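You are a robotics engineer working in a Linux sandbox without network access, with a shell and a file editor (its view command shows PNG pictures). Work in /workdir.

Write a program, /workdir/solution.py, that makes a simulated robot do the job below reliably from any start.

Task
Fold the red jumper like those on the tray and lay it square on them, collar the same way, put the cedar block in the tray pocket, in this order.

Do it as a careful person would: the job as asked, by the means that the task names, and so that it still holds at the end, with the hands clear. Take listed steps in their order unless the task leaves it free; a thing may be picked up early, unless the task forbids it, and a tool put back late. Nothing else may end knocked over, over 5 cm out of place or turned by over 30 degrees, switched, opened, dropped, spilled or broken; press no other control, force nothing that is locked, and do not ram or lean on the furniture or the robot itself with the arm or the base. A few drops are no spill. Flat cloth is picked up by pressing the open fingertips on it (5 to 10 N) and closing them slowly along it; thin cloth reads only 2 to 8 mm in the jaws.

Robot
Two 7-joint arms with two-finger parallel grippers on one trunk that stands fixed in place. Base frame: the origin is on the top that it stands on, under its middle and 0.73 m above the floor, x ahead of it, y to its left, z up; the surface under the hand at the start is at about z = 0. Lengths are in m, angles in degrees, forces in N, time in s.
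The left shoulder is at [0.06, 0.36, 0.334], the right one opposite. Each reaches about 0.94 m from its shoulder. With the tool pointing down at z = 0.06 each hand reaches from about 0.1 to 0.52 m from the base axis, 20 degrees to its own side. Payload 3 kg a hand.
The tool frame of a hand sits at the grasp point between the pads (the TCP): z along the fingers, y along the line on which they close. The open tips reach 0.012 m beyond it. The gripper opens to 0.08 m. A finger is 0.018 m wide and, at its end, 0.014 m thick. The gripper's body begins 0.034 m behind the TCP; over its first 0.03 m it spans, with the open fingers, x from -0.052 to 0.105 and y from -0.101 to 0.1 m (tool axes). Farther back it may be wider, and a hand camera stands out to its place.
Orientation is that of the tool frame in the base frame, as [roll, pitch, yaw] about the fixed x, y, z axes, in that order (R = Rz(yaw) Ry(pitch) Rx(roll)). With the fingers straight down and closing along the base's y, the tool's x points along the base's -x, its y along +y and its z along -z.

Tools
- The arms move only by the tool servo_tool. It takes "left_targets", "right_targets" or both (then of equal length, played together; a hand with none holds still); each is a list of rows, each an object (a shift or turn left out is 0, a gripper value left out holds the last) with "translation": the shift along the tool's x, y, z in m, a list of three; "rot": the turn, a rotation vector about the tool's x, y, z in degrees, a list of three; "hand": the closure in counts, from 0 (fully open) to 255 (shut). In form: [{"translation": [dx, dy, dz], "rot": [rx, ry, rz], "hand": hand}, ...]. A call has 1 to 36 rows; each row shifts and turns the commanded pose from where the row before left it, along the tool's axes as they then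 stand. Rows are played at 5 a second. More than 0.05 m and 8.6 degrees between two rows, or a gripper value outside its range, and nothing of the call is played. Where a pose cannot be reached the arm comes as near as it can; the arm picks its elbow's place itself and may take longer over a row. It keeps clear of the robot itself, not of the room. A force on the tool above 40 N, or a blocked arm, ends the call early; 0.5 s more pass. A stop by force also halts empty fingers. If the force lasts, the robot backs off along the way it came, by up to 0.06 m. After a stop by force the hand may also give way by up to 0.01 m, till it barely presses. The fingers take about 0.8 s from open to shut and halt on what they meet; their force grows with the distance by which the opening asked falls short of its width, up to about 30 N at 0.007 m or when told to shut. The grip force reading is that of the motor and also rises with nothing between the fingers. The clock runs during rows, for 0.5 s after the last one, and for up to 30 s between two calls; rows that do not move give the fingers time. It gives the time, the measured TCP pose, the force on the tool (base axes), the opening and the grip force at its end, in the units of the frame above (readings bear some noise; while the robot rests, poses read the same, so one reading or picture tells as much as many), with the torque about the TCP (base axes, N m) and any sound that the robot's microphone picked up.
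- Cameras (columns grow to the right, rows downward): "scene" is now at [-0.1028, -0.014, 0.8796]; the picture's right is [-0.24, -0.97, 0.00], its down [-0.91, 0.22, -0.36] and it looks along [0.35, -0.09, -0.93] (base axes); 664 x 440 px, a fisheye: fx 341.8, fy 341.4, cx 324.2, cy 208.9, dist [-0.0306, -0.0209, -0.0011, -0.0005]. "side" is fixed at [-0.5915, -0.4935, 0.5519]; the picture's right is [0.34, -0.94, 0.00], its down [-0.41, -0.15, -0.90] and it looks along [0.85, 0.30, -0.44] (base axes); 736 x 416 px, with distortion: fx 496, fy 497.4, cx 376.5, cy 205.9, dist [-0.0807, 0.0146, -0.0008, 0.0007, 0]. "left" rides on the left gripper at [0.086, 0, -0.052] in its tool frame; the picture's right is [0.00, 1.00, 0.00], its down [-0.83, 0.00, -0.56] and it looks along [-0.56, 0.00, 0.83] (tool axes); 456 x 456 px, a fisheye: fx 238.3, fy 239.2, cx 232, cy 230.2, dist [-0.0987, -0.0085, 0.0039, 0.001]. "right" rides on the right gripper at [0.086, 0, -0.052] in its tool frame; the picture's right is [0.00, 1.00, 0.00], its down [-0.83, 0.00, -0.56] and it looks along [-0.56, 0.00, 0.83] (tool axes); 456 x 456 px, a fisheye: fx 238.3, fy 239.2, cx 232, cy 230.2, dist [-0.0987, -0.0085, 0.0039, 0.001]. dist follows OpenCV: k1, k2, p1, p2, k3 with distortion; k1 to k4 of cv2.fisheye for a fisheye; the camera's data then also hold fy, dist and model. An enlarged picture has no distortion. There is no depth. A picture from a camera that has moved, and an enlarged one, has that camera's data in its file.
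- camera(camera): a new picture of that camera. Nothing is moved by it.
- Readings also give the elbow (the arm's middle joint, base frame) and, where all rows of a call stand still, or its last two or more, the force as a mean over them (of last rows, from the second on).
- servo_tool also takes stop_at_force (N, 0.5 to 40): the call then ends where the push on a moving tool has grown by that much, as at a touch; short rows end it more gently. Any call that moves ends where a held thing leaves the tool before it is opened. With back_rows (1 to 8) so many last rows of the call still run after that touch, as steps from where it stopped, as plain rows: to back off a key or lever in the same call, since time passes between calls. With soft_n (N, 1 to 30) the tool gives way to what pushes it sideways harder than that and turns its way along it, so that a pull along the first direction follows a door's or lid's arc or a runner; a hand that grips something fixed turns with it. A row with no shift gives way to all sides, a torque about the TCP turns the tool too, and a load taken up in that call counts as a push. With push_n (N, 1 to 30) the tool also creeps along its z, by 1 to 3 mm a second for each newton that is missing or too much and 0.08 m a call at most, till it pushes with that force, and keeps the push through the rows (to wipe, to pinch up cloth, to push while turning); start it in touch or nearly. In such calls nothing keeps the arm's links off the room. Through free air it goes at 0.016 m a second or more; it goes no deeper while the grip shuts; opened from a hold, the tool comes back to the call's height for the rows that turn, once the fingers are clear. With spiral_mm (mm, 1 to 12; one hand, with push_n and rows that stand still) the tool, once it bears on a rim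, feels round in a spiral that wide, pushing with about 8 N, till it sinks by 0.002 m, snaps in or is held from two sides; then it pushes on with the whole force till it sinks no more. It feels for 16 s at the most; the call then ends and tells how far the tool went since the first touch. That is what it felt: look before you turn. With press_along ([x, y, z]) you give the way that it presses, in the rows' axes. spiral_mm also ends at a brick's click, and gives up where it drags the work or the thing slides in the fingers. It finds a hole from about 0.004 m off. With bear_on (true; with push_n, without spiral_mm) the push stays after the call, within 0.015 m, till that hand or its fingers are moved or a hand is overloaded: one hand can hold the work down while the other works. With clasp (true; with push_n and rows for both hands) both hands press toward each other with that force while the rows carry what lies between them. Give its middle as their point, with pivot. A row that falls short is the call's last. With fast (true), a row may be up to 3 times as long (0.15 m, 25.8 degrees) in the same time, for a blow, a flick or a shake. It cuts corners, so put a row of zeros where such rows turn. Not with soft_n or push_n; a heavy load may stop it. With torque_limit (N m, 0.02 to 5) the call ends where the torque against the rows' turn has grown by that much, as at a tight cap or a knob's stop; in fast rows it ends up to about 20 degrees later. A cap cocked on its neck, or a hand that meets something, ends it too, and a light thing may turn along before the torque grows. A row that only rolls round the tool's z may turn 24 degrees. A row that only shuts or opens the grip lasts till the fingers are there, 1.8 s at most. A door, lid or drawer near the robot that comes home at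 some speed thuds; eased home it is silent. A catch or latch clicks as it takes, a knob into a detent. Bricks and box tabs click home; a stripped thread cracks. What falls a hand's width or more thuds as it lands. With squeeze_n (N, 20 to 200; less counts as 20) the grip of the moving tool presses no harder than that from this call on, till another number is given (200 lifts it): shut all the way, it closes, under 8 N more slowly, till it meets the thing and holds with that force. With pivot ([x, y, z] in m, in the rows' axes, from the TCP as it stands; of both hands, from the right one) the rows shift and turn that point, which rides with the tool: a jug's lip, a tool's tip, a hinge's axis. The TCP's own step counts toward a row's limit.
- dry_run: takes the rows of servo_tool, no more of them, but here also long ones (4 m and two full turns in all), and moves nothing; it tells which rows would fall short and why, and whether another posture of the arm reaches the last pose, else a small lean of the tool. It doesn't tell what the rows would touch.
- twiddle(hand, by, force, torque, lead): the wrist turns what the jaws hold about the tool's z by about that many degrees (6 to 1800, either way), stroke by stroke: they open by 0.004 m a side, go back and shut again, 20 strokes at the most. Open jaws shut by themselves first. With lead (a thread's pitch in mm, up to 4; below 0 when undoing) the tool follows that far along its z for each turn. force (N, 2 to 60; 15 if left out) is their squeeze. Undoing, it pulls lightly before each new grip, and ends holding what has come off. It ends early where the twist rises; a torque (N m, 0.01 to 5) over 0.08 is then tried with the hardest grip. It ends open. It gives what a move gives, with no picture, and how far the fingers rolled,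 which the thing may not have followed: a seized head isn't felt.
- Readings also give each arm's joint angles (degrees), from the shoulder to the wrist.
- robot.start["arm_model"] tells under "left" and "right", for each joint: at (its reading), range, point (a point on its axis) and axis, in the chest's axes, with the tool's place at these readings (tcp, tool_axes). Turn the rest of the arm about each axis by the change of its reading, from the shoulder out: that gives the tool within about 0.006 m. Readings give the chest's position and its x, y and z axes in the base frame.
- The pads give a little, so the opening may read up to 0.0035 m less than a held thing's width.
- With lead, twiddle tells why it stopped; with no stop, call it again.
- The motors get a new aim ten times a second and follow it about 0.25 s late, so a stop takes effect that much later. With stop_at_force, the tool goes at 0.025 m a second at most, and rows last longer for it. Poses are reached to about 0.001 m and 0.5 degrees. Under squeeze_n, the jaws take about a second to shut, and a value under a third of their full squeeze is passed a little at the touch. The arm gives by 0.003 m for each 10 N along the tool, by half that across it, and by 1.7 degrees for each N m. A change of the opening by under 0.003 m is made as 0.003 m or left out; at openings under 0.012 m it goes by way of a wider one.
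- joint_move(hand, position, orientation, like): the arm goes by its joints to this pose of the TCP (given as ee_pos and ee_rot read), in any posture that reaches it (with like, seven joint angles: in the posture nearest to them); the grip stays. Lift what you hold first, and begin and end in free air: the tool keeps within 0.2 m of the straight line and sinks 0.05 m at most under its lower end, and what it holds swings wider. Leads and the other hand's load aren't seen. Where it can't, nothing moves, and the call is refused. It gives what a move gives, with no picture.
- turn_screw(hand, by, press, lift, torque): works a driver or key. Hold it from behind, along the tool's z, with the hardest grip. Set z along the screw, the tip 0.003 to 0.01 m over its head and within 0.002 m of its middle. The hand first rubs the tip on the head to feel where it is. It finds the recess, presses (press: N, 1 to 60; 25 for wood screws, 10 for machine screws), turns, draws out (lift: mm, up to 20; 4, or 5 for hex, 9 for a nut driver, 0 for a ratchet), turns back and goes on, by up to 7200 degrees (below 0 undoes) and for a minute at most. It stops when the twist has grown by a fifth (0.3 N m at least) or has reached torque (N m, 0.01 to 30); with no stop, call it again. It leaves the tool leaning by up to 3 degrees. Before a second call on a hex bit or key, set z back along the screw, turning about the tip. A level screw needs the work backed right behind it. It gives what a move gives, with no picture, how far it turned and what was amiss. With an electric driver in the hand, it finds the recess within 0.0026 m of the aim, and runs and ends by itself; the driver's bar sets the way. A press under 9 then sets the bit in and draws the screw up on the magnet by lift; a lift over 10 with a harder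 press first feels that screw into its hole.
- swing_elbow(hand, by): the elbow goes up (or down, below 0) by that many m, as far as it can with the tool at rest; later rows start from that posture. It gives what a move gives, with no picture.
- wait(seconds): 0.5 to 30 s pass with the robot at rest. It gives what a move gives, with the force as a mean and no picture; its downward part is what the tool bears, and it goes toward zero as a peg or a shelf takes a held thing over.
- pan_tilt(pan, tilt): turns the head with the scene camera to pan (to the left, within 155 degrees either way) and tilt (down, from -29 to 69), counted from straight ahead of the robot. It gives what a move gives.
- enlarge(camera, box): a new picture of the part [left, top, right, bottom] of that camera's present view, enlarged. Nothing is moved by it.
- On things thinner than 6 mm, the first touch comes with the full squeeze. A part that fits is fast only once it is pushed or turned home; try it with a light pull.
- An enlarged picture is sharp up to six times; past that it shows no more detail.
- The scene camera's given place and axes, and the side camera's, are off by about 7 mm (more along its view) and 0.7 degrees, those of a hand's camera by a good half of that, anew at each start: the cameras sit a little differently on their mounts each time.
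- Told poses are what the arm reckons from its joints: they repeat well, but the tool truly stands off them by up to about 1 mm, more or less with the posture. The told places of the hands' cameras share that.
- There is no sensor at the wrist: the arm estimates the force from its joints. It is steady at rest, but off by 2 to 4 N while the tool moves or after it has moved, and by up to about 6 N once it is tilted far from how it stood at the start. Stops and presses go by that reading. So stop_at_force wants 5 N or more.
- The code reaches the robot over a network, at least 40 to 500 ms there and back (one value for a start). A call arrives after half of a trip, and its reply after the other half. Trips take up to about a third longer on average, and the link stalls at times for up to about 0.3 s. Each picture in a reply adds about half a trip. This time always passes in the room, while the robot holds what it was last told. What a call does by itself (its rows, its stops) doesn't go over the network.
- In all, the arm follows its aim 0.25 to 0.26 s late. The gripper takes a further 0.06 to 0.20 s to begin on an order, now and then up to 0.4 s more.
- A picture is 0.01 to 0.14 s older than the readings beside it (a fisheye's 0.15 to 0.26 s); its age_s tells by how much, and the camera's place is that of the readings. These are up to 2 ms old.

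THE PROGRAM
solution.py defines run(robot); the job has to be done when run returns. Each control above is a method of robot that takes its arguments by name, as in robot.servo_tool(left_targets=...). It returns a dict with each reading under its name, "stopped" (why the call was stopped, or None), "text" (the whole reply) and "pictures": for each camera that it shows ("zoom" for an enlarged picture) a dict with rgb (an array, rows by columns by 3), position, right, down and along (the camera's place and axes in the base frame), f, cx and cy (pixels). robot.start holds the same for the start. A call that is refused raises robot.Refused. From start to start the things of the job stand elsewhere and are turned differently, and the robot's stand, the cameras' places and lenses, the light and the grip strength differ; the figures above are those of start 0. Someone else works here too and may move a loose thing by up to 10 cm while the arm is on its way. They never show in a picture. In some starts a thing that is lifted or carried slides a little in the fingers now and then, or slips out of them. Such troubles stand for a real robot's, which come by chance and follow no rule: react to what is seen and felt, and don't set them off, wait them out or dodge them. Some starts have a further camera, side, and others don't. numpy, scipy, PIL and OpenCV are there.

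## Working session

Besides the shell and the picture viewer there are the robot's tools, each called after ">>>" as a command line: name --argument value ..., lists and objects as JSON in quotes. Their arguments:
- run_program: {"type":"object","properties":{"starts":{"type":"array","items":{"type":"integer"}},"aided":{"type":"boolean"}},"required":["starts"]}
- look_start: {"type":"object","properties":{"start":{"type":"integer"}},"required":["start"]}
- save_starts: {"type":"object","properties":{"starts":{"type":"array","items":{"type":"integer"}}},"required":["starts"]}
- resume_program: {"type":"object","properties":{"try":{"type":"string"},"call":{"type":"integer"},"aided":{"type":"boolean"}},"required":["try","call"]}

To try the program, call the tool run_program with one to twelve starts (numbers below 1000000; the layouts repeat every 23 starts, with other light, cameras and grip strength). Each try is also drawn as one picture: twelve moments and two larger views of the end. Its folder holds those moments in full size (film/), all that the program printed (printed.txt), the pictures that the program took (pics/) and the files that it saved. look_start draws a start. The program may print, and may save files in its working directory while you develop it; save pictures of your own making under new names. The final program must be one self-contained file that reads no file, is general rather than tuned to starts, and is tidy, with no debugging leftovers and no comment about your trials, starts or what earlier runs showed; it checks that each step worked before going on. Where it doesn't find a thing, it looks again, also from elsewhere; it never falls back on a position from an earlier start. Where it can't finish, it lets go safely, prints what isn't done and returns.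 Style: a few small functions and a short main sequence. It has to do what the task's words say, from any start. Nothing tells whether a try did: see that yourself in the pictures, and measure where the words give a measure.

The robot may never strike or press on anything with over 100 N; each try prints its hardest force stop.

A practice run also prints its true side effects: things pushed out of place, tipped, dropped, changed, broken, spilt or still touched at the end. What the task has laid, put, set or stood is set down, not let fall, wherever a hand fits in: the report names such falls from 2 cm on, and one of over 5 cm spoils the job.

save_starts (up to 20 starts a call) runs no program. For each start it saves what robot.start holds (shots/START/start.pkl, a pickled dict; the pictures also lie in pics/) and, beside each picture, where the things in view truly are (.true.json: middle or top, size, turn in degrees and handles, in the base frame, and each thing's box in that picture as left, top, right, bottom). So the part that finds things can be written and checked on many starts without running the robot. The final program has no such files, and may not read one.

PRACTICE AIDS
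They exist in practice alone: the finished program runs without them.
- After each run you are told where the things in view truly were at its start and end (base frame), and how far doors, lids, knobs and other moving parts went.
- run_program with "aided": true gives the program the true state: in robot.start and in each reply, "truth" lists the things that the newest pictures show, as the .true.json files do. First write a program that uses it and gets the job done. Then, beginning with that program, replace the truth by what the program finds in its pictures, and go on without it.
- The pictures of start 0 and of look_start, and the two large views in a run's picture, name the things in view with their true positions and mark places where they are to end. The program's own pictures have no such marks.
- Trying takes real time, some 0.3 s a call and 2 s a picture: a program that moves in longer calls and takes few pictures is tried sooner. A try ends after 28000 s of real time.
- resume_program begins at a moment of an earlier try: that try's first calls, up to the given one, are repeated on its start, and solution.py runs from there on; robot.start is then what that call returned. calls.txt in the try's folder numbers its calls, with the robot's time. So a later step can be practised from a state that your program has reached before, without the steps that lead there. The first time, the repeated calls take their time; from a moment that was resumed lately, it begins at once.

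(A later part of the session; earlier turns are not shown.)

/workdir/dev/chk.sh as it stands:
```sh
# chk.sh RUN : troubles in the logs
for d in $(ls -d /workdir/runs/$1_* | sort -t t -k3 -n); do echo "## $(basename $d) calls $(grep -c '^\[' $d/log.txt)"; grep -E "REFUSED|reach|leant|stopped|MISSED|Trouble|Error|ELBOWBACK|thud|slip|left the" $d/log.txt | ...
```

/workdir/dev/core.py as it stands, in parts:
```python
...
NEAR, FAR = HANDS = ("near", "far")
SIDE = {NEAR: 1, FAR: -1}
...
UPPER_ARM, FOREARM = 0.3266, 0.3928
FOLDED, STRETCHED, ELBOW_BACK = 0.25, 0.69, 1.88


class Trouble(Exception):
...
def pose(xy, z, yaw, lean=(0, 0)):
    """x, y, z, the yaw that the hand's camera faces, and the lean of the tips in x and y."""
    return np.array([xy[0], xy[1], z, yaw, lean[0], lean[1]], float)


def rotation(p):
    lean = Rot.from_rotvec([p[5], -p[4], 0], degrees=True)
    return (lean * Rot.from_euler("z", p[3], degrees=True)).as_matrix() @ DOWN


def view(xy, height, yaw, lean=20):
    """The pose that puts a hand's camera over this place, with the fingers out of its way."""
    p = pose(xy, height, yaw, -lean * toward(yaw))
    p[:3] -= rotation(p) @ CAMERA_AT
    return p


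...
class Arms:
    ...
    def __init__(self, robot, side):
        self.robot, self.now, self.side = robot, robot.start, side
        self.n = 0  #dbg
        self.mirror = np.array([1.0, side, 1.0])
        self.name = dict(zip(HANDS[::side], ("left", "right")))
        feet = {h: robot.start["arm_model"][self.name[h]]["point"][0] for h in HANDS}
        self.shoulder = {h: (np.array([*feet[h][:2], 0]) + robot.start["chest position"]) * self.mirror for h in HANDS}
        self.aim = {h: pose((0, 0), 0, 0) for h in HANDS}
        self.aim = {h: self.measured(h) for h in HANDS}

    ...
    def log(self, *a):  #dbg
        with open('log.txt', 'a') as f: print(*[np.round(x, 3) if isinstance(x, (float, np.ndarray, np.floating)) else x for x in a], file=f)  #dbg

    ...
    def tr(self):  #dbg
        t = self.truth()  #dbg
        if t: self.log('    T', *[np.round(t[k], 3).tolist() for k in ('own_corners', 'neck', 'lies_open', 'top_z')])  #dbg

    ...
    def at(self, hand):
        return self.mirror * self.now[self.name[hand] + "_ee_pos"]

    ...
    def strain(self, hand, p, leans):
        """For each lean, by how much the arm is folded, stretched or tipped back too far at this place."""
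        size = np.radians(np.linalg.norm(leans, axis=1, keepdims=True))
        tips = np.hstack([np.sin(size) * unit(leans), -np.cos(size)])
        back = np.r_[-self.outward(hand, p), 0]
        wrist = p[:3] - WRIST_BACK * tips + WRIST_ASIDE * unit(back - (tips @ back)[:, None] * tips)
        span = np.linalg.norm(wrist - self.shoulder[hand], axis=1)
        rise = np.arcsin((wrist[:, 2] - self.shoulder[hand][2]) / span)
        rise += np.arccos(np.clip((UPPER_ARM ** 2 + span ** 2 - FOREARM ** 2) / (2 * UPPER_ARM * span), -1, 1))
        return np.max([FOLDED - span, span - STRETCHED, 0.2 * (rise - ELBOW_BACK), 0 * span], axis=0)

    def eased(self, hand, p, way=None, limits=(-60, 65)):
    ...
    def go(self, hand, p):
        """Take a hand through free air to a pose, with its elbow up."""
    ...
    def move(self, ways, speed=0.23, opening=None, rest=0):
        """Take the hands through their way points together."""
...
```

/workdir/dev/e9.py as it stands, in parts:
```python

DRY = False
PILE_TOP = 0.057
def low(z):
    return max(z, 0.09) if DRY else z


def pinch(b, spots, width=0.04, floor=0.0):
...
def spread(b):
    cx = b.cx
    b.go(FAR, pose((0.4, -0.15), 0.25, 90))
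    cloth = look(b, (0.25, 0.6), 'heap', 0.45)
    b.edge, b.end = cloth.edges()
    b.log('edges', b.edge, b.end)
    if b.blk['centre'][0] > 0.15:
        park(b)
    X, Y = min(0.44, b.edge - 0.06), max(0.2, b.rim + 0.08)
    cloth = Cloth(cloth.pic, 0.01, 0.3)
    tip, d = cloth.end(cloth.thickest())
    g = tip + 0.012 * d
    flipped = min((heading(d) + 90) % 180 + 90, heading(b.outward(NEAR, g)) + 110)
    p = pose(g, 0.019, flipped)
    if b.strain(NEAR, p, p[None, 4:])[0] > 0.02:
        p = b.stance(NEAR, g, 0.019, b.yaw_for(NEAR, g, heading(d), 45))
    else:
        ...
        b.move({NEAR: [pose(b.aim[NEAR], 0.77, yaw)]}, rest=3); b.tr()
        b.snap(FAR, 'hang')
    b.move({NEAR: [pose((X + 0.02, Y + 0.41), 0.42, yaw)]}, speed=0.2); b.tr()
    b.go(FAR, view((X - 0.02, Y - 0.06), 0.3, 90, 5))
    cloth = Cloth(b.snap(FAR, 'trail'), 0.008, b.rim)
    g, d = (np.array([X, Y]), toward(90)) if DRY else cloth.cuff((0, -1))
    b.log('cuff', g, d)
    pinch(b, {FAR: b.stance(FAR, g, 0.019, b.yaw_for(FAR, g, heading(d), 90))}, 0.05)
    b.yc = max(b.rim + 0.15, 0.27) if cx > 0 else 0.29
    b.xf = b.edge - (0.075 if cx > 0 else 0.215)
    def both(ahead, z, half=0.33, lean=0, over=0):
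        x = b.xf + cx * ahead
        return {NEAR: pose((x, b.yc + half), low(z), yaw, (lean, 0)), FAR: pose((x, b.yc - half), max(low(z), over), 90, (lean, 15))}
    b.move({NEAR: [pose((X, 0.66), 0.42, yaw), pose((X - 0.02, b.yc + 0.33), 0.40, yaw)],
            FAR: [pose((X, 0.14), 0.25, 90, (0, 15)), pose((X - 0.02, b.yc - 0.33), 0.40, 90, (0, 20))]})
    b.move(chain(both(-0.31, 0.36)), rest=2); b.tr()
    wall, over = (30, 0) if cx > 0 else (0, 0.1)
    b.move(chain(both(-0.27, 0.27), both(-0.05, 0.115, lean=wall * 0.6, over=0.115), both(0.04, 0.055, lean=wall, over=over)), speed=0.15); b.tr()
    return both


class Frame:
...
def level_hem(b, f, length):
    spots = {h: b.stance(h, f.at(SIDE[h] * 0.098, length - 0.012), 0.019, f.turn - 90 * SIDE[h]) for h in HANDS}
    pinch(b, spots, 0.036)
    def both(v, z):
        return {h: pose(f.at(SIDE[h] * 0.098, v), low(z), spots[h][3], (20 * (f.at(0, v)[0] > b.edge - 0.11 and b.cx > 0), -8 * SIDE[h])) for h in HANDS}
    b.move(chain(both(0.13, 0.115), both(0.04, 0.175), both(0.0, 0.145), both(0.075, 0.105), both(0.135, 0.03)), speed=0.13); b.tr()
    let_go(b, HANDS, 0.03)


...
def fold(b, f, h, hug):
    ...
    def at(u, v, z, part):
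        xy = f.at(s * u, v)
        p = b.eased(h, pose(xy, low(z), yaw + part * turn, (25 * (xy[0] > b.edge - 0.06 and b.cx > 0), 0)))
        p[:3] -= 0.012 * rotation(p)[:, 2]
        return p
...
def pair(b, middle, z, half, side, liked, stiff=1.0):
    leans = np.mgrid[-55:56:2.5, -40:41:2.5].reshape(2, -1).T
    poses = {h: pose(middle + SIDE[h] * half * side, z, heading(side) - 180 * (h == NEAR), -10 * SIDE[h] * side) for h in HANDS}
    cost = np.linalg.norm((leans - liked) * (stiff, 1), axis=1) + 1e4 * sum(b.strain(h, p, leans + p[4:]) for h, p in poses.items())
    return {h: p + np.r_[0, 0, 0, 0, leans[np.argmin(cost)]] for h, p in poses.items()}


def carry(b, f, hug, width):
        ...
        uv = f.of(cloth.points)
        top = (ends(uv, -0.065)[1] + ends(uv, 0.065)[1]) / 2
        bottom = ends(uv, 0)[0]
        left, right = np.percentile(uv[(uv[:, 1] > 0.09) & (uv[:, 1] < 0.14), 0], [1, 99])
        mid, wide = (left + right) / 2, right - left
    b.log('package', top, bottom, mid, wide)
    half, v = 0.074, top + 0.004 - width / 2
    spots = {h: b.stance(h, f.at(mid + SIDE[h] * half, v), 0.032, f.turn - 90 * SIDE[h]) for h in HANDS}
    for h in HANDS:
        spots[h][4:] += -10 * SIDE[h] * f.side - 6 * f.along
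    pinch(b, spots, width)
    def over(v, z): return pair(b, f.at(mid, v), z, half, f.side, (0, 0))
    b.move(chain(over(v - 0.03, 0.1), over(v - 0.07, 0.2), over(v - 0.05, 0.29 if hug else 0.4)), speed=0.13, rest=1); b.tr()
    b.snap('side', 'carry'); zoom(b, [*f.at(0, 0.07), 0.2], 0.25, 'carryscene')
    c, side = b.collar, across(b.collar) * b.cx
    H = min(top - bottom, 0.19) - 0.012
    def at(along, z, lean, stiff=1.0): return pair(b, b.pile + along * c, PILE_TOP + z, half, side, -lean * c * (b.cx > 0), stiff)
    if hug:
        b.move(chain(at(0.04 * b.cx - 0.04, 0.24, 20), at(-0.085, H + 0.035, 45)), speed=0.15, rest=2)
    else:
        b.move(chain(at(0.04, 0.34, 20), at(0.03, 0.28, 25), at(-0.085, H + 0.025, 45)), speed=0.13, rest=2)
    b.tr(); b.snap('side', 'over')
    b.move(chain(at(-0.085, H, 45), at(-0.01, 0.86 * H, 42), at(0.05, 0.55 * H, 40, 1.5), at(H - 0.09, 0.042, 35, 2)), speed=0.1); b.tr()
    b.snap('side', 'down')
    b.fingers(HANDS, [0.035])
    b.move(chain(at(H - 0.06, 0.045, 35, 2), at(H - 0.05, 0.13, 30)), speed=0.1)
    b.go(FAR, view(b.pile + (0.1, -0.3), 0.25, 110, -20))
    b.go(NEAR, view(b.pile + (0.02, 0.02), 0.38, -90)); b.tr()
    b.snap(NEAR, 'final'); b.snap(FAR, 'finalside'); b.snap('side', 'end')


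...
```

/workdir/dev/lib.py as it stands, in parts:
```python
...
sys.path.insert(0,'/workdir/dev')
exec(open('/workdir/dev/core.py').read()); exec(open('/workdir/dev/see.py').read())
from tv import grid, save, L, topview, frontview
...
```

```bash
cd /workdir && cp dev/core.py dev/core_v4.py && python3 - <<'E'
import re
s=open('dev/core.py').read()
s=s.replace('''FOLDED, STRETCHED, ELBOW_BACK = 0.25, 0.69, 1.88
''','''FOLDED, STRETCHED, ELBOW_BACK = 0.25, 0.69, 1.88
PALM = np.array([[0.03, 0.1, -0.034], [0.03, -0.1, -0.034], [-0.052, 0, -0.034], [0.115, 0, -0.05]])
''')
s=s.replace('''        self.robot, self.now, self.side = robot, robot.start, side
''','''        self.robot, self.now, self.side, self.wall = robot, robot.start, side, np.inf
''')
s=s.replace('''        return np.max([FOLDED - span, span - STRETCHED, 0.2 * (rise - ELBOW_BACK), 0 * span], axis=0)
''','''        ahead = Rot.from_rotvec(leans @ [[0, 1, 0], [-1, 0, 0]], degrees=True).apply([1, 0, 0])
        front = p[0] + (ahead @ rotation(pose(p, 0, p[3])) @ PALM.T).max(1)
        return np.max([FOLDED - span, span - STRETCHED, 0.2 * (rise - ELBOW_BACK), front - self.wall, 0 * span], axis=0)
''')
open('dev/core.py','w').write(s)
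s=open('dev/e9.py').read()
s=s.replace('''    b.log('edges', b.edge, b.end)
''','''    b.log('edges', b.edge, b.end)
    if cx > 0:
        b.wall = b.edge + 0.008
''')
s=s.replace("(0.075 if cx > 0 else 0.215)","(0.105 if cx > 0 else 0.21)")
s=s.replace("else 0.29\n","else max(b.rim + 0.17, 0.24)\n")
s=s.replace("both(-0.31, 0.36)","both(-0.28 if cx > 0 else -0.31, 0.36)").replace("both(-0.27, 0.27)","both(-0.26, 0.27)")
s=s.replace('''    pinch(b, spots, 0.036)
''','''    for h in HANDS:
        spots[h][4:] += -10 * SIDE[h] * f.side
    pinch(b, spots, 0.036)
''')
s=s.replace('''        return {h: pose(f.at(SIDE[h] * 0.098, v), low(z), spots[h][3], (20 * (f.at(0, v)[0] > b.edge - 0.11 and b.cx > 0), -8 * SIDE[h])) for h in HANDS}
''','''        return pair(b, f.at(0, v), low(z), 0.098, f.side, (0, 0))
''')
s=s.replace('''(25 * (xy[0] > b.edge - 0.06 and b.cx > 0), 0)))''','''(-35 * (b.cx < 0 and h == FAR and xy[1] > 0.1 and xy[0] < 0.3) * min(1, z / 0.12), 0)))''')
open('dev/e9.py','w').write(s)
E
python3 - <<'E'
exec(open('/workdir/dev/core.py').read())
leans=np.array([[30.,0],[0,30],[20,-10]])
p=pose((0.5,0.2),0.1,70)
ahead = Rot.from_rotvec(leans @ [[0, 1, 0], [-1, 0, 0]], degrees=True).apply([1, 0, 0])
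print((ahead @ rotation(pose(p, 0, p[3])) @ PALM.T))
for l in leans: print((rotation(pose(p,0,70,l))@PALM.T)[0])
E
cat dev/core.py dev/see.py dev/e9.py | sed 's/^DRY = False/DRY = True/' > solution.py; python3 -c "import solution"
```

```text
[[-0.10726571  0.05549382 -0.0015977  -0.05906279]
 [-0.10422987  0.08370866  0.01778505 -0.03933232]
 [-0.10934846  0.06522739  0.00661564 -0.05723019]]
[-0.10726571  0.05549382 -0.0015977  -0.05906279]
[-0.10422987  0.08370866  0.01778505 -0.03933232]
[-0.10934846  0.06522739  0.00661564 -0.05723019]
```

>>> run_program --starts '[0,33,62,28,2,31,8,58,26,15]' --aided true

```text
start 0: the program ran to its end; ended at 147 s after 76 calls; force stops 0; side effects: none; picture: runs/016_start0/film.png
truly, at the start (base frame, m): red jumper middle [0.144, -0.689, 0.023], its own corners (two of the hem, then the upper outer ends) [[0.121, -0.622, 0.003], [0.22, -0.787, 0.003], [0.138, -0.76, 0.035], [0.118, -0.665, 0.001]], the middle of its top edge [0.207, -0.698, 0.004], 19% lying open; cedar block middle [0.006, -0.122, 0.011], turned 39.0 degrees; tray pocket top [0.372, -0.019, 0.006], turned -111.0 degrees; knitwear tray middle [0.259, 0.025, 0.015], turned -111.0 degrees
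truly, at the end (base frame, m): red jumper middle [0.144, -0.689, 0.023], its own corners (two of the hem, then the upper outer ends) [[0.121, -0.622, 0.003], [0.22, -0.787, 0.003], [0.138, -0.76, 0.035], [0.118, -0.665, 0.001]], the middle of its top edge [0.207, -0.698, 0.004], 19% lying open; cedar block middle [0.006, -0.122, 0.011], turned 39.0 degrees; tray pocket top [0.372, -0.019, 0.006], turned -111.0 degrees; folded grey jumper middle [0.203, 0.041, 0.044], turned -110.0 degrees; folded cream jumper middle [0.208, 0.046, 0.019], turned -113.0 degrees; knitwear tray middle [0.259, 0.025, 0.015], turned -111.0 degrees

start 33: the program ran to its end; ended at 117 s after 53 calls; force stops 0; side effects: none; picture: runs/016_start33/film.png
truly, at the start (base frame, m): red jumper middle [0.112, -0.597, 0.023], its own corners (two of the hem, then the upper outer ends) [[0.058, -0.552, 0.003], [0.228, -0.642, 0.003], [0.143, -0.661, 0.035], [0.078, -0.59, 0.001]], the middle of its top edge [0.17, -0.572, 0.004], 19% lying open; cedar block middle [0.033, -0.135, 0.011], turned 132.0 degrees; tray pocket top [0.365, 0.146, 0.006], turned -64.0 degrees
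truly, at the end (base frame, m): red jumper middle [0.112, -0.597, 0.023], its own corners (two of the hem, then the upper outer ends) [[0.058, -0.552, 0.003], [0.228, -0.642, 0.003], [0.143, -0.661, 0.035], [0.078, -0.59, 0.001]], the middle of its top edge [0.17, -0.572, 0.004], 19% lying open; cedar block middle [0.033, -0.135, 0.011], turned 132.0 degrees; tray pocket top [0.365, 0.146, 0.006], turned -64.0 degrees; folded grey jumper middle [0.206, 0.062, 0.044], turned -63.0 degrees; folded cream jumper middle [0.205, 0.08, 0.019], turned -65.0 degrees; knitwear tray middle [0.256, 0.092, 0.015], turned -64.0 degrees

start 62: the program ran to its end; ended at 167 s after 77 calls; force stops 0; side effects: none; picture: runs/016_start62/film.png
truly, at the start (base frame, m): red jumper middle [0.064, -0.64, 0.023], its own corners (two of the hem, then the upper outer ends) [[0.052, -0.571, 0.003], [0.123, -0.749, 0.003], [0.046, -0.71, 0.035], [0.042, -0.613, 0.001]], the middle of its top edge [0.124, -0.659, 0.004], 18% lying open; cedar block middle [-0.004, -0.185, 0.011], turned 127.0 degrees; tray pocket top [0.388, -0.046, 0.006], turned -78.0 degrees; knitwear tray middle [0.269, -0.071, 0.015], turned -78.0 degrees; folded grey jumper middle [0.214, -0.089, 0.044], turned -77.0 degrees; folded cream jumper middle [0.215, -0.068, 0.019], turned -79.0 degrees
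truly, at the end (base frame, m): red jumper middle [0.064, -0.64, 0.023], its own corners (two of the hem, then the upper outer ends) [[0.052, -0.571, 0.003], [0.123, -0.749, 0.003], [0.046, -0.71, 0.035], [0.042, -0.613, 0.001]], the middle of its top edge [0.124, -0.659, 0.004], 18% lying open; cedar block middle [-0.004, -0.185, 0.011], turned 127.0 degrees; tray pocket top [0.388, -0.046, 0.006], turned -78.0 degrees; folded grey jumper middle [0.214, -0.089, 0.044], turned -77.0 degrees; folded cream jumper middle [0.215, -0.068, 0.019], turned -79.0 degrees; knitwear tray middle [0.269, -0.071, 0.015], turned -78.0 degrees

start 28: the program ran to its end; ended at 105 s after 53 calls; force stops 0; side effects: none; picture: runs/016_start28/film.png
truly, at the start (base frame, m): red jumper middle [0.126, -0.657, 0.023], its own corners (two of the hem, then the upper outer ends) [[0.093, -0.595, 0.003], [0.217, -0.742, 0.003], [0.131, -0.729, 0.035], [0.097, -0.638, 0.001]], the middle of its top edge [0.189, -0.656, 0.004], 19% lying open; cedar block middle [0.004, -0.183, 0.011], turned 82.0 degrees; tray pocket top [0.383, -0.029, 0.006], turned -93.0 degrees; knitwear tray middle [0.262, -0.023, 0.015], turned -93.0 degrees; folded grey jumper middle [0.204, -0.025, 0.044], turned -92.0 degrees; folded cream jumper middle [0.213, -0.017, 0.019], turned -95.0 degrees
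truly, at the end (base frame, m): red jumper middle [0.126, -0.657, 0.023], its own corners (two of the hem, then the upper outer ends) [[0.093, -0.595, 0.003], [0.217, -0.742, 0.003], [0.131, -0.729, 0.035], [0.097, -0.638, 0.001]], the middle of its top edge [0.189, -0.656, 0.004], 19% lying open; cedar block middle [0.004, -0.183, 0.011], turned 82.0 degrees; tray pocket top [0.383, -0.029, 0.006], turned -93.0 degrees; folded grey jumper middle [0.204, -0.025, 0.044], turned -92.0 degrees; folded cream jumper middle [0.213, -0.017, 0.019], turned -95.0 degrees; knitwear tray middle [0.262, -0.023, 0.015], turned -93.0 degrees

start 2: the program ran to its end; ended at 166 s after 84 calls; force stops 0; side effects: none; picture: runs/016_start2/film.png
truly, at the start (base frame, m): red jumper middle [0.268, 0.689, 0.023], its own corners (two of the hem, then the upper outer ends) [[0.296, 0.624, 0.003], [0.183, 0.78, 0.003], [0.268, 0.76, 0.035], [0.296, 0.668, 0.001]], the middle of its top edge [0.204, 0.692, 0.004], 18% lying open; cedar block middle [0.408, 0.178, 0.011], turned -119.0 degrees; tray pocket top [0.141, -0.059, 0.006], turned 96.0 degrees; folded grey jumper middle [0.319, -0.034, 0.044], turned 98.0 degrees; folded cream jumper middle [0.317, -0.048, 0.019], turned 95.0 degrees
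truly, at the end (base frame, m): red jumper middle [0.268, 0.689, 0.023], its own corners (two of the hem, then the upper outer ends) [[0.296, 0.624, 0.003], [0.183, 0.78, 0.003], [0.268, 0.76, 0.035], [0.296, 0.668, 0.001]], the middle of its top edge [0.204, 0.692, 0.004], 18% lying open; cedar block middle [0.416, -0.38, 0.011], turned 180.0 degrees; tray pocket top [0.141, -0.059, 0.006], turned 96.0 degrees; folded grey jumper middle [0.319, -0.034, 0.044], turned 98.0 degrees; folded cream jumper middle [0.317, -0.048, 0.019], turned 95.0 degrees; knitwear tray middle [0.262, -0.046, 0.015], turned 96.0 degrees

start 31: the program ran to its end; ended at 117 s after 61 calls; force stops 0; side effects: none; picture: runs/016_start31/film.png
truly, at the start (base frame, m): red jumper middle [0.258, 0.582, 0.023], its own corners (two of the hem, then the upper outer ends) [[0.291, 0.521, 0.003], [0.166, 0.667, 0.003], [0.252, 0.654, 0.035], [0.287, 0.564, 0.001]], the middle of its top edge [0.194, 0.581, 0.004], 19% lying open; cedar block middle [0.339, 0.055, 0.011], turned 35.0 degrees; tray pocket top [0.112, -0.125, 0.006], turned 88.0 degrees; folded grey jumper middle [0.291, -0.126, 0.044], turned 89.0 degrees
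truly, at the end (base frame, m): red jumper middle [0.258, 0.582, 0.023], its own corners (two of the hem, then the upper outer ends) [[0.291, 0.521, 0.003], [0.166, 0.667, 0.003], [0.252, 0.654, 0.035], [0.287, 0.564, 0.001]], the middle of its top edge [0.194, 0.581, 0.004], 19% lying open; cedar block middle [0.362, -0.38, 0.011], turned 0.0 degrees; tray pocket top [0.112, -0.125, 0.006], turned 88.0 degrees; folded grey jumper middle [0.291, -0.126, 0.044], turned 89.0 degrees; folded cream jumper middle [0.284, -0.133, 0.019], turned 87.0 degrees; knitwear tray middle [0.233, -0.129, 0.015], turned 88.0 degrees

start 8: the program ran to its end; ended at 161 s after 84 calls; force stops 0; side effects: none; picture: runs/016_start8/film.png
truly, at the start (base frame, m): red jumper middle [0.258, 0.582, 0.023], its own corners (two of the hem, then the upper outer ends) [[0.291, 0.521, 0.003], [0.166, 0.667, 0.003], [0.252, 0.654, 0.035], [0.287, 0.564, 0.001]], the middle of its top edge [0.194, 0.581, 0.004], 19% lying open; cedar block middle [0.339, 0.055, 0.011], turned 35.0 degrees; tray pocket top [0.112, -0.125, 0.006], turned 88.0 degrees; folded grey jumper middle [0.291, -0.126, 0.044], turned 89.0 degrees; folded cream jumper middle [0.284, -0.133, 0.019], turned 87.0 degrees
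truly, at the end (base frame, m): red jumper middle [0.258, 0.582, 0.023], its own corners (two of the hem, then the upper outer ends) [[0.291, 0.521, 0.003], [0.166, 0.667, 0.003], [0.252, 0.654, 0.035], [0.287, 0.564, 0.001]], the middle of its top edge [0.194, 0.581, 0.004], 19% lying open; cedar block middle [0.357, -0.38, 0.011], turned 0.0 degrees; tray pocket top [0.112, -0.125, 0.006], turned 88.0 degrees; folded grey jumper middle [0.291, -0.126, 0.044], turned 89.0 degrees; folded cream jumper middle [0.284, -0.133, 0.019], turned 87.0 degrees; knitwear tray middle [0.233, -0.129, 0.015], turned 88.0 degrees

start 58: the program ran to its end; ended at 154 s after 84 calls; force stops 0; side effects: none; picture: runs/016_start58/film.png
truly, at the start (base frame, m): red jumper middle [0.232, 0.577, 0.023], its own corners (two of the hem, then the upper outer ends) [[0.287, 0.534, 0.003], [0.114, 0.618, 0.003], [0.198, 0.64, 0.035], [0.266, 0.572, 0.001]], the middle of its top edge [0.174, 0.551, 0.004], 19% lying open; cedar block middle [0.37, 0.164, 0.011], turned 79.0 degrees; tray pocket top [0.134, -0.065, 0.006], turned 85.0 degrees; folded grey jumper middle [0.313, -0.076, 0.044], turned 86.0 degrees; folded cream jumper middle [0.304, -0.083, 0.019], turned 83.0 degrees; knitwear tray middle [0.255, -0.076, 0.015], turned 85.0 degrees
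truly, at the end (base frame, m): red jumper middle [0.232, 0.577, 0.023], its own corners (two of the hem, then the upper outer ends) [[0.287, 0.534, 0.003], [0.114, 0.618, 0.003], [0.198, 0.64, 0.035], [0.266, 0.572, 0.001]], the middle of its top edge [0.174, 0.551, 0.004], 19% lying open; cedar block middle [0.406, -0.38, 0.011], turned 0.0 degrees; tray pocket top [0.134, -0.065, 0.006], turned 85.0 degrees; folded grey jumper middle [0.313, -0.076, 0.044], turned 86.0 degrees; folded cream jumper middle [0.304, -0.083, 0.019], turned 83.0 degrees; knitwear tray middle [0.255, -0.076, 0.015], turned 85.0 degrees

start 26: the program ran to its end; ended at 115 s after 61 calls; force stops 0; side effects: none; picture: runs/016_start26/film.png
truly, at the start (base frame, m): red jumper middle [0.287, 0.67, 0.023], its own corners (two of the hem, then the upper outer ends) [[0.311, 0.604, 0.003], [0.208, 0.766, 0.003], [0.291, 0.741, 0.035], [0.313, 0.647, 0.001]], the middle of its top edge [0.223, 0.677, 0.004], 19% lying open; cedar block middle [0.371, 0.134, 0.011], turned 21.0 degrees; tray pocket top [0.12, -0.032, 0.006], turned 83.0 degrees; folded grey jumper middle [0.299, -0.048, 0.044], turned 84.0 degrees; folded cream jumper middle [0.291, -0.055, 0.019], turned 82.0 degrees; knitwear tray middle [0.241, -0.046, 0.015], turned 83.0 degrees
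truly, at the end (base frame, m): red jumper middle [0.287, 0.67, 0.023], its own corners (two of the hem, then the upper outer ends) [[0.311, 0.604, 0.003], [0.208, 0.766, 0.003], [0.291, 0.741, 0.035], [0.313, 0.647, 0.001]], the middle of its top edge [0.223, 0.677, 0.004], 19% lying open; cedar block middle [0.402, -0.381, 0.011], turned 0.0 degrees; tray pocket top [0.12, -0.032, 0.006], turned 83.0 degrees; folded grey jumper middle [0.299, -0.048, 0.044], turned 84.0 degrees; folded cream jumper middle [0.291, -0.055, 0.019], turned 82.0 degrees; knitwear tray middle [0.241, -0.046, 0.015], turned 83.0 degrees

start 15: the program ran to its end; ended at 154 s after 84 calls; force stops 0; side effects: none; picture: runs/016_start15/film.png
truly, at the start (base frame, m): red jumper middle [0.232, 0.616, 0.023], its own corners (two of the hem, then the upper outer ends) [[0.242, 0.547, 0.003], [0.173, 0.726, 0.003], [0.25, 0.685, 0.035], [0.253, 0.589, 0.001]], the middle of its top edge [0.171, 0.636, 0.004], 19% lying open; cedar block middle [0.373, 0.129, 0.011], turned -94.0 degrees; tray pocket top [0.139, -0.088, 0.006], turned 100.0 degrees; folded grey jumper middle [0.315, -0.053, 0.044], turned 101.0 degrees; folded cream jumper middle [0.313, -0.072, 0.019], turned 98.0 degrees
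truly, at the end (base frame, m): red jumper middle [0.232, 0.616, 0.023], its own corners (two of the hem, then the upper outer ends) [[0.242, 0.547, 0.003], [0.173, 0.726, 0.003], [0.25, 0.685, 0.035], [0.253, 0.589, 0.001]], the middle of its top edge [0.171, 0.636, 0.004], 19% lying open; cedar block middle [0.408, -0.38, 0.011], turned 180.0 degrees; tray pocket top [0.139, -0.088, 0.006], turned 100.0 degrees; folded grey jumper middle [0.315, -0.053, 0.044], turned 101.0 degrees; folded cream jumper middle [0.313, -0.072, 0.019], turned 98.0 degrees; knitwear tray middle [0.258, -0.068, 0.015], turned 100.0 degrees
```

```bash
cd /workdir; bash dev/chk.sh 016 260 10; sed -n '/survey\|cuff far/,$p' runs/016_start8/log.txt | grep -v "    T " | cut -c1-190 | head -90
```

```text
## 016_start0 calls 60
    near [0.237 0.62  0.361] [-75.  -9. -14.] F [0.3, -1.5, -1.6] w 0.0 q [-6, -44, -40, 142, -21, 91, -106] elb [-0.12  0.39  0.6 ] ELBOWBACK
    near [ 0.097 -0.002  0.267] [-69. -41. -24.] F [0.4, -0.9, -0.5] w 0.0 q [-1, -56, 59, 159, 84, 102, -54] elb [-0.18  0.29  0.55] ELBOWBACK
[73] joint_move REFUSED it found no way there; nothing moved
[74] servo_tool real 2 sim 146.9  ["right hand out of reach, approached as far as the arm can: row 6 (row 6: the arm would meet the robot's body; short by 0.006 m and 1.0 degrees)"]
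    near [ 0.234 -0.056  0.282] [-90.  -0.  20.] F [-1.3, -1.8, -0.2] w 0.035 q [-24, -56, 78, 127, 46, 88, -57] elb [-0.14  0.18  0.53] ELBOWBACK
    raise Trouble(reply["stopped"] or "a hand fell short")
<run_path>.Trouble: a hand fell short
## 016_start2 calls 67
    near [0.233 0.187 0.191] [ 18. -16.  16.] F [-0.2, 0.3, 1.2] w 0.0 q [-12, -50, 63, 163, 38, 78, 29] elb [-0.14  0.24  0.56] ELBOWBACK
    near [0.185 0.026 0.187] [-84. -24. -17.] F [2.2, 0.4, -0.8] w 0.035 q [1, -32, 60, 160, 69, 63, -75] elb [-0.07  0.29  0.62] ELBOWBACK
[81] joint_move REFUSED it found no way there; nothing moved
[82] servo_tool real 2 sim 165.0  ['left hand out of reach, approached as far as the arm can: row 6 (row 6: the arm would meet the other arm; short by 0.01 m and 2.0 degrees)']
    raise Trouble(reply["stopped"] or "a hand fell short")
<run_path>.Trouble: a hand fell short
## 016_start8 calls 67
    near [0.172 0.171 0.191] [ 18. -15.  25.] F [0.9, 0.0, -0.1] w 0.0 q [-6, -64, 72, 162, 44, 92, 34] elb [-0.2   0.25  0.49] ELBOWBACK
    near [0.346 0.17  0.192] [-30.   0.   0.] F [-1.1, -0.2, -1.9] w 0.0301 q [-28, -49, 69, 161, 56, 58, -36] elb [-0.1   0.19  0.56] ELBOWBACK
[81] joint_move REFUSED it found no way there; nothing moved
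[82] servo_tool real 2 sim 160.7  ['left hand out of reach, approached as far as the arm can: row 9 (row 9: the arm would meet the other arm; short by 0.007 m and 2.0 degrees)']
    raise Trouble(reply["stopped"] or "a hand fell short")
<run_path>.Trouble: a hand fell short
## 016_start15 calls 67
    near [0.227 0.176 0.191] [ 18. -15.  17.] F [0.1, 0.8, -0.7] w 0.0 q [-8, -48, 62, 163, 37, 76, 33] elb [-0.14  0.26  0.57] ELBOWBACK
[81] joint_move REFUSED it found no way there; nothing moved
[82] servo_tool real 2 sim 153.5  ['left hand out of reach, approached as far as the arm can: row 7 (row 7: the arm would meet the other arm; short by 0.014 m and 3.0 degrees)']
    raise Trouble(reply["stopped"] or "a hand fell short")
<run_path>.Trouble: a hand fell short
## 016_start26 calls 46
    near [0.182 0.041 0.187] [-97. -31. -20.] F [0.9, -0.2, -3.0] w 0.035 q [-7, -35, 62, 160, 72, 74, -94] elb [-0.08  0.27  0.62] ELBOWBACK
[58] joint_move REFUSED it found no way there; nothing moved
[59] servo_tool real 2 sim 114.1  ['left hand out of reach, approached as far as the arm can: row 7 (row 7: the arm would meet the other arm; short by 0.011 m and 2.0 degrees)']
    raise Trouble(reply["stopped"] or "a hand fell short")
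<run_path>.Trouble: a hand fell short
## 016_start28 calls 39
    near [0.242 0.626 0.36 ] [-75.  -8. -12.] F [-1.4, -0.7, 1.7] w 0.0 q [-2, -47, -44, 142, -24, 90, -103] elb [-0.13  0.41  0.59] ELBOWBACK
    near [0.116 0.094 0.268] [-87. -44.  -7.] F [-0.7, 0.5, 3.2] w 0.0 q [2, -49, 46, 160, 57, 104, -72] elb [-0.14  0.31  0.59] ELBOWBACK
    far [ 0.27  -0.182  0.23 ] [110. -20.   8.] F [1.7, 1.6, 0.0] w 0.0351 q [-3, -39, 34, 164, 38, 72, -107] elb [-0.09 -0.31  0.62] ELBOWBACK
[50] joint_move REFUSED it found no way there; nothing moved
[51] servo_tool real 2 sim 104.2  ['right hand out of reach, approached as far as the arm can: row 5 (row 5: the arm would meet the other arm; short by 0.005 m and 1.0 degrees)']
    near [0.244 0.006 0.28 ] [-90.  -0.  20.] F [-0.8, -1.2, 0.5] w 0.0351 q [-14, -43, 70, 137, 34, 81, -58] elb [-0.11  0.24  0.58] ELBOWBACK
    raise Trouble(reply["stopped"] or "a hand fell short")
<run_path>.Trouble: a hand fell short
## 016_start31 calls 46
    near [0.18  0.17  0.192] [-22. -15.  24.] F [0.0, 0.2, -2.4] w 0.0 q [2, -48, 62, 163, 34, 80, 4] elb [-0.15  0.29  0.58] ELBOWBACK
[58] joint_move REFUSED it found no way there; nothing moved
[59] servo_tool real 2 sim 116.7  ['left hand out of reach, approached as far as the arm can: row 9 (row 9: the arm would meet the other arm; short by 0.007 m and 2.0 degrees)']
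    raise Trouble(reply["stopped"] or "a hand fell short")
<run_path>.Trouble: a hand fell short
## 016_start33 calls 39
[50] joint_move REFUSED it found no way there; nothing moved
[51] servo_tool real 2 sim 115.7  ['right hand out of reach, approached as far as the arm can: row 4 (row 4: the arm would meet the other arm; short by 0.012 m and 3.0 degrees)']
    raise Trouble(reply["stopped"] or "a hand fell short")
<run_path>.Trouble: a hand fell short
## 016_start58 calls 67
    near [0.386 0.571 0.4  ] [-130.    0.    0.] F [-0.9, 0.3, 1.8] w 0.0 q [12, -39, -36, 138, -23, 77, -142] elb [-0.08  0.44  0.62] ELBOWBACK
    near [0.224 0.172 0.191] [ 47. -14.  17.] F [-0.3, 1.5, 0.8] w 0.0 q [-10, -52, 65, 163, 41, 78, 60] elb [-0.15  0.25  0.56] ELBOWBACK
    near [0.259 0.177 0.191] [ 18. -14.  13.] F [-0.8, 0.3, 1.0] w 0.03 q [-14, -45, 62, 162, 38, 71, 29] elb [-0.11  0.24  0.58] ELBOWBACK
[81] joint_move REFUSED it found no way there; nothing moved
[82] servo_tool real 2 sim 154.2  ['left hand out of reach, approached as far as the arm can: row 8 (row 8: the arm would meet the other arm; short by 0.015 m and 4.0 degrees)']
    raise Trouble(reply["stopped"] or "a hand fell short")
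<run_path>.Trouble: a hand fell short
## 016_start62 calls 60
    near [0.24  0.63  0.361] [-75.  -8. -12.] F [1.3, 0.6, 0.8] w 0.0 q [-7, -44, -41, 142, -22, 88, -107] elb [-0.12  0.39  0.61] ELBOWBACK
    near [0.146 0.178 0.259] [-102.  -47.    0.] F [0.1, 0.4, -1.0] w 0.0 q [-14, -52, 50, 161, 43, 112, -101] elb [-0.13  0.24  0.57] ELBOWBACK
[73] joint_move REFUSED it found no way there; nothing moved
[74] servo_tool real 2 sim 166.1  ['right hand out of reach, approached as far as the arm can: row 7 (row 7: the arm would meet the other arm; short by 0.009 m and 2.0 degrees)']
    near [0.24  0.049 0.296] [-90.  -0.  20.] F [1.9, 0.2, -0.2] w 0.0351 q [-7, -46, 63, 141, 27, 82, -57] elb [-0.13  0.26  0.58] ELBOWBACK
cuff far [ 0.266 -0.08 ] [-0.  1.] 0.057
[47] joint_move real 2 sim 94.1  
    far [ 0.266 -0.08   0.166] [90.  0.  0.] F [0.1, -0.4, -0.5] w 0.0301 q [91, -20, -43, 164, -26, 34, -18] elb [ 0.12 -0.41  0.65] 
[48] servo_tool real 2 sim 95.3  
    far [ 0.266 -0.08   0.086] [90.  0.  0.] F [0.8, -0.1, 0.3] w 0.0499 q [104, 2, -49, 165, 8, 14, -42] elb [ 0.1  -0.28  0.65] 
[49] servo_tool real 1 sim 96.7  
    far [ 0.265 -0.08   0.086] [90.  0.  0.] F [1.0, -0.2, 0.4] w 0.0 q [104, 2, -49, 165, 8, 14, -42] elb [ 0.1  -0.28  0.65] 
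[50] servo_tool real 5 sim 103.2  
    far [0.176 0.304 0.189] [162. -35.   0.] F [1.5, -1.6, 0.2] w 0.0 q [38, 47, 44, 88, 3, 66, -89] elb [ 0.24 -0.15  0.5 ] 
[52] servo_tool real 3 sim 106.7  
    far [0.347 0.31  0.103] [210.   0.   0.] F [-0.1, -0.1, 0.0] w 0.0 q [43, 53, 32, 80, -31, 56, -127] elb [ 0.25 -0.13  0.47] 
[53] servo_tool real 1 sim 107.9  
    far [0.347 0.31  0.103] [210.   0.   0.] F [-0.2, -0.1, 0.1] w 0.0301 q [43, 53, 32, 80, -31, 56, -127] elb [ 0.25 -0.13  0.47] 
[54] servo_tool real 1 sim 109.1  
    far [0.346 0.309 0.192] [210.   0.   0.] F [0.7, -0.9, -0.9] w 0.0301 q [41, 46, 35, 79, -28, 63, -129] elb [ 0.23 -0.14  0.51] 
[55] joint_move real 3 sim 112.0  
    far [ 0.42 -0.12  0.22] [90.  0. 30.] F [1.3, 0.3, 0.5] w 0.0301 q [66, -16, -38, 156, 38, 27, -94] elb [ 0.1  -0.4   0.66] 
cuff near [0.206 0.56 ] [-0.  1.] 0
[57] joint_move real 2 sim 114.3  
    near [0.206 0.56  0.109] [ 90.  -3. -26.] F [0.0, -0.8, 0.0] w 0.0301 q [-100, -11, 44, 166, 25, 49, 11] elb [0.12 0.37 0.66] 
[58] servo_tool real 1 sim 115.2  
    near [0.207 0.56  0.09 ] [ 90.  -3. -26.] F [-0.5, -1.0, 0.2] w 0.0499 q [-100, -6, 44, 167, 22, 43, 13] elb [0.11 0.4  0.65] 
[59] servo_tool real 2 sim 116.6  
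    near [0.207 0.56  0.09 ] [ 90.  -3. -26.] F [-0.4, -1.4, 0.2] w 0.0 q [-100, -6, 44, 167, 23, 43, 13] elb [0.11 0.4  0.65] 
[60] servo_tool real 3 sim 121.4  
    near [0.172 0.171 0.191] [ 18. -15.  25.] F [0.9, 0.0, -0.1] w 0.0 q [-6, -64, 72, 162, 44, 92, 34] elb [-0.2   0.25  0.49] ELBOWBACK
[62] servo_tool real 2 sim 124.5  
    near [0.347 0.17  0.102] [-30.   0.   0.] F [-1.7, -1.5, -0.8] w 0.0 q [-44, -38, 94, 160, 70, 41, -44] elb [-0.03  0.16  0.58] 
[63] servo_tool real 1 sim 125.7  
    near [0.347 0.169 0.102] [-30.   0.   0.] F [-1.6, -1.4, -0.8] w 0.0301 q [-44, -38, 94, 160, 70, 41, -44] elb [-0.03  0.16  0.58] 
[64] servo_tool real 1 sim 126.9  
    near [0.346 0.17  0.192] [-30.   0.   0.] F [-1.1, -0.2, -1.9] w 0.0301 q [-28, -49, 69, 161, 56, 58, -36] elb [-0.1   0.19  0.56] ELBOWBACK
[65] joint_move real 2 sim 129.9  
    near [0.359 0.24  0.341] [  0. -20.  -0.] F [-0.6, -1.5, -0.7] w 0.0301 q [30, -29, -11, 143, 2, 84, 21] elb [-0.    0.41  0.65] 
package 0.16 -0.028 0.0 0.19
[67] joint_move real 2 sim 132.7  
    near [0.342 0.314 0.122] [-90. -11.  14.] F [1.4, -0.8, -0.1] w 0.0301 q [34, -12, -23, 167, -25, 41, -57] elb [0.08 0.38 0.66] 
[68] joint_move real 1 sim 134.6  
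    far [0.342 0.167 0.122] [90. -6. 10.] F [0.5, -1.8, 0.5] w 0.0301 q [66, 24, -5, 121, 23, 31, -48] elb [ 0.15 -0.18  0.59] 
[69] servo_tool real 1 sim 135.8  
    near [0.343 0.314 0.042] [-90.  -7.  13.] F [1.0, -0.6, -0.5] w 0.055 q [34, 8, -23, 166, -28, 18, -52] elb [0.18 0.32 0.64] 
    far [0.343 0.166 0.042] [90. -6. 10.] F [1.0, -0.5, 0.1] w 0.055 q [62, 35, 0, 118, 27, 23, -53] elb [ 0.18 -0.14  0.55] 
[70] servo_tool real 1 sim 137.2  
    near [0.342 0.314 0.042] [-90.  -7.  13.] F [1.2, -1.2, -0.7] w 0.0 q [34, 8, -23, 166, -28, 18, -52] elb [0.18 0.32 0.64] 
    far [0.343 0.166 0.042] [90. -6. 10.] F [0.8, -0.3, 0.1] w 0.0 q [62, 35, 0, 118, 27, 23, -53] elb [ 0.18 -0.14  0.55] 
[71] servo_tool real 5 sim 143.4  
    near [0.292 0.315 0.29 ] [-90. -30. -17.] F [-0.6, -1.5, -0.9] w 0.0 q [-117, 67, 120, 156, -21, 93, -51] elb [-0.    0.64  0.49] 
    far [0.292 0.165 0.29 ] [ 90. -30.   2.] F [2.3, -0.8, 0.4] w 0.0 q [51, 15, 8, 106, 25, 75, -42] elb [ 0.15 -0.23  0.62] 
[74] servo_tool real 3 sim 147.7  
    near [ 0.379 -0.056  0.268] [-92.  -3. -10.] F [-0.3, -1.6, -0.5] w 0.0 q [-50, 11, 102, 133, -4, 43, -38] elb [0.15 0.34 0.65] 
    far [ 0.374 -0.202  0.268] [88. -2. 10.] F [1.3, -1.3, -0.5] w 0.0 q [34, -32, -11, 160, 5, 50, -68] elb [-0.01 -0.43  0.64] 
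[76] servo_tool real 3 sim 151.7  
    near [ 0.208 -0.049  0.098] [-92. -13. -50.] F [0.6, -0.4, 0.5] w 0.0 q [-16, 58, 62, 163, -4, -32, -65] elb [0.36 0.37 0.47] 
    far [ 0.203 -0.196  0.098] [ 88. -12. -30.] F [-0.2, -1.7, 0.9] w 0.0 q [40, -6, 15, 168, -8, 50, -27] elb [ 0.08 -0.32  0.66] 
[78] servo_tool real 1 sim 152.9  
    near [ 0.208 -0.049  0.098] [-92. -13. -50.] F [0.5, -0.4, 0.4] w 0.0349 q [-16, 58, 62, 163, -4, -32, -65] elb [0.36 0.37 0.47] 
    far [ 0.203 -0.196  0.098] [ 88. -12. -30.] F [-0.1, -1.6, 0.6] w 0.0349 q [40, -6, 15, 168, -8, 50, -27] elb [ 0.08 -0.32  0.66] 
[79] servo_tool real 2 sim 155.2  
    near [ 0.168 -0.047  0.188] [-92. -25. -45.] F [0.1, -1.0, -0.5] w 0.0349 q [-36, 50, 88, 168, -2, -7, -48] elb [0.3  0.44 0.54] 
    far [ 0.163 -0.195  0.187] [ 88. -25. -25.] F [0.7, -2.1, 0.9] w 0.0349 q [43, -26, 12, 167, 9, 74, -41] elb [-0.   -0.39  0.65] 
[80] joint_move real 2 sim 158.2  
    far [ 0.358 -0.333  0.231] [110.  -7.  19.] F [0.3, -0.8, -0.1] w 0.0349 q [-24, -33, 21, 164, 33, 62, -137] elb [-0.03 -0.29  0.64] 
[81] joint_move REFUSED it found no way there; nothing moved
[82] servo_tool real 2 sim 160.7  ['left hand out of reach, approached as far as the arm can: row 9 (row 9: the arm would meet the other arm; short by 0.007 m and 2.0 degrees)']
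    near [ 0.292 -0.153  0.287] [-90.  -0.  20.] F [0.9, -0.8, -0.3] w 0.0349 q [11, 22, 62, 107, -20, 76, -10] elb [0.2  0.26 0.61] 
TROUBLE f, hug, 0.075 if hold else 0.055)
    ~~~~~^^^^^^^^^^^^^^^^^^^^^^^^^^^^^^^^^^^^^
  File "solution.py", line 556, in carry
    b.go(NEAR, view(b.pile + (0.02, 0.02), 0.38, -90)); b.tr()
    ~~~~^^^^^^^^^^^^^^^^^^^^^^^^^^^^^^^^^^^^^^^^^^^^^^
  File "solution.py", line 196, in go
    return self.move({hand: [p]})
           ~~~~~~~~~^^^^^^^^^^^^^
  File "solution.py", line 245, in move
    self.check(self.play(rows), ways)
    ~~~~~~~~~~^^^^^^^^^^^^^^^^^^^^^^^
  File "solution.py", line 204, in check
    raise Trouble(reply["stopped"] or "a hand fell short")
<run_path>.Trouble: a hand fell short
```

```bash
cd /workdir && python3 - <<'E'
s=open('dev/e9.py').read()
s=s.replace('''(-35 * (b.cx < 0 and h == FAR and xy[1] > 0.1 and xy[0] < 0.3) * min(1, z / 0.12), 0)))''','''((-35 if h == FAR else -50) * (b.cx < 0 and xy[1] > 0.1 and xy[0] < 0.3) * min(1, z / 0.15), 0)))''')
s=s.replace('''    b.go(FAR, view(b.pile + (0.1, -0.3), 0.25, 110, -20))
    b.go(NEAR, view(b.pile + (0.02, 0.02), 0.38, -90)); b.tr()
''','''    b.move({FAR: [pose((0.36, -0.25), 0.25, 90), view(b.pile + (0.16, -0.36), 0.25, 115, -20)], NEAR: [pose((0.36, 0.12), 0.28, -90), pose((0.42, 0.14), 0.3, -70)]})
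    b.go(NEAR, view(b.pile + (0.03, 0.03), 0.36, -90)); b.tr()
''')
open('dev/e9.py','w').write(s)
E
cat dev/core.py dev/see.py dev/e9.py > solution.py; python3 -c "import solution"
```

```text
(no output)
```

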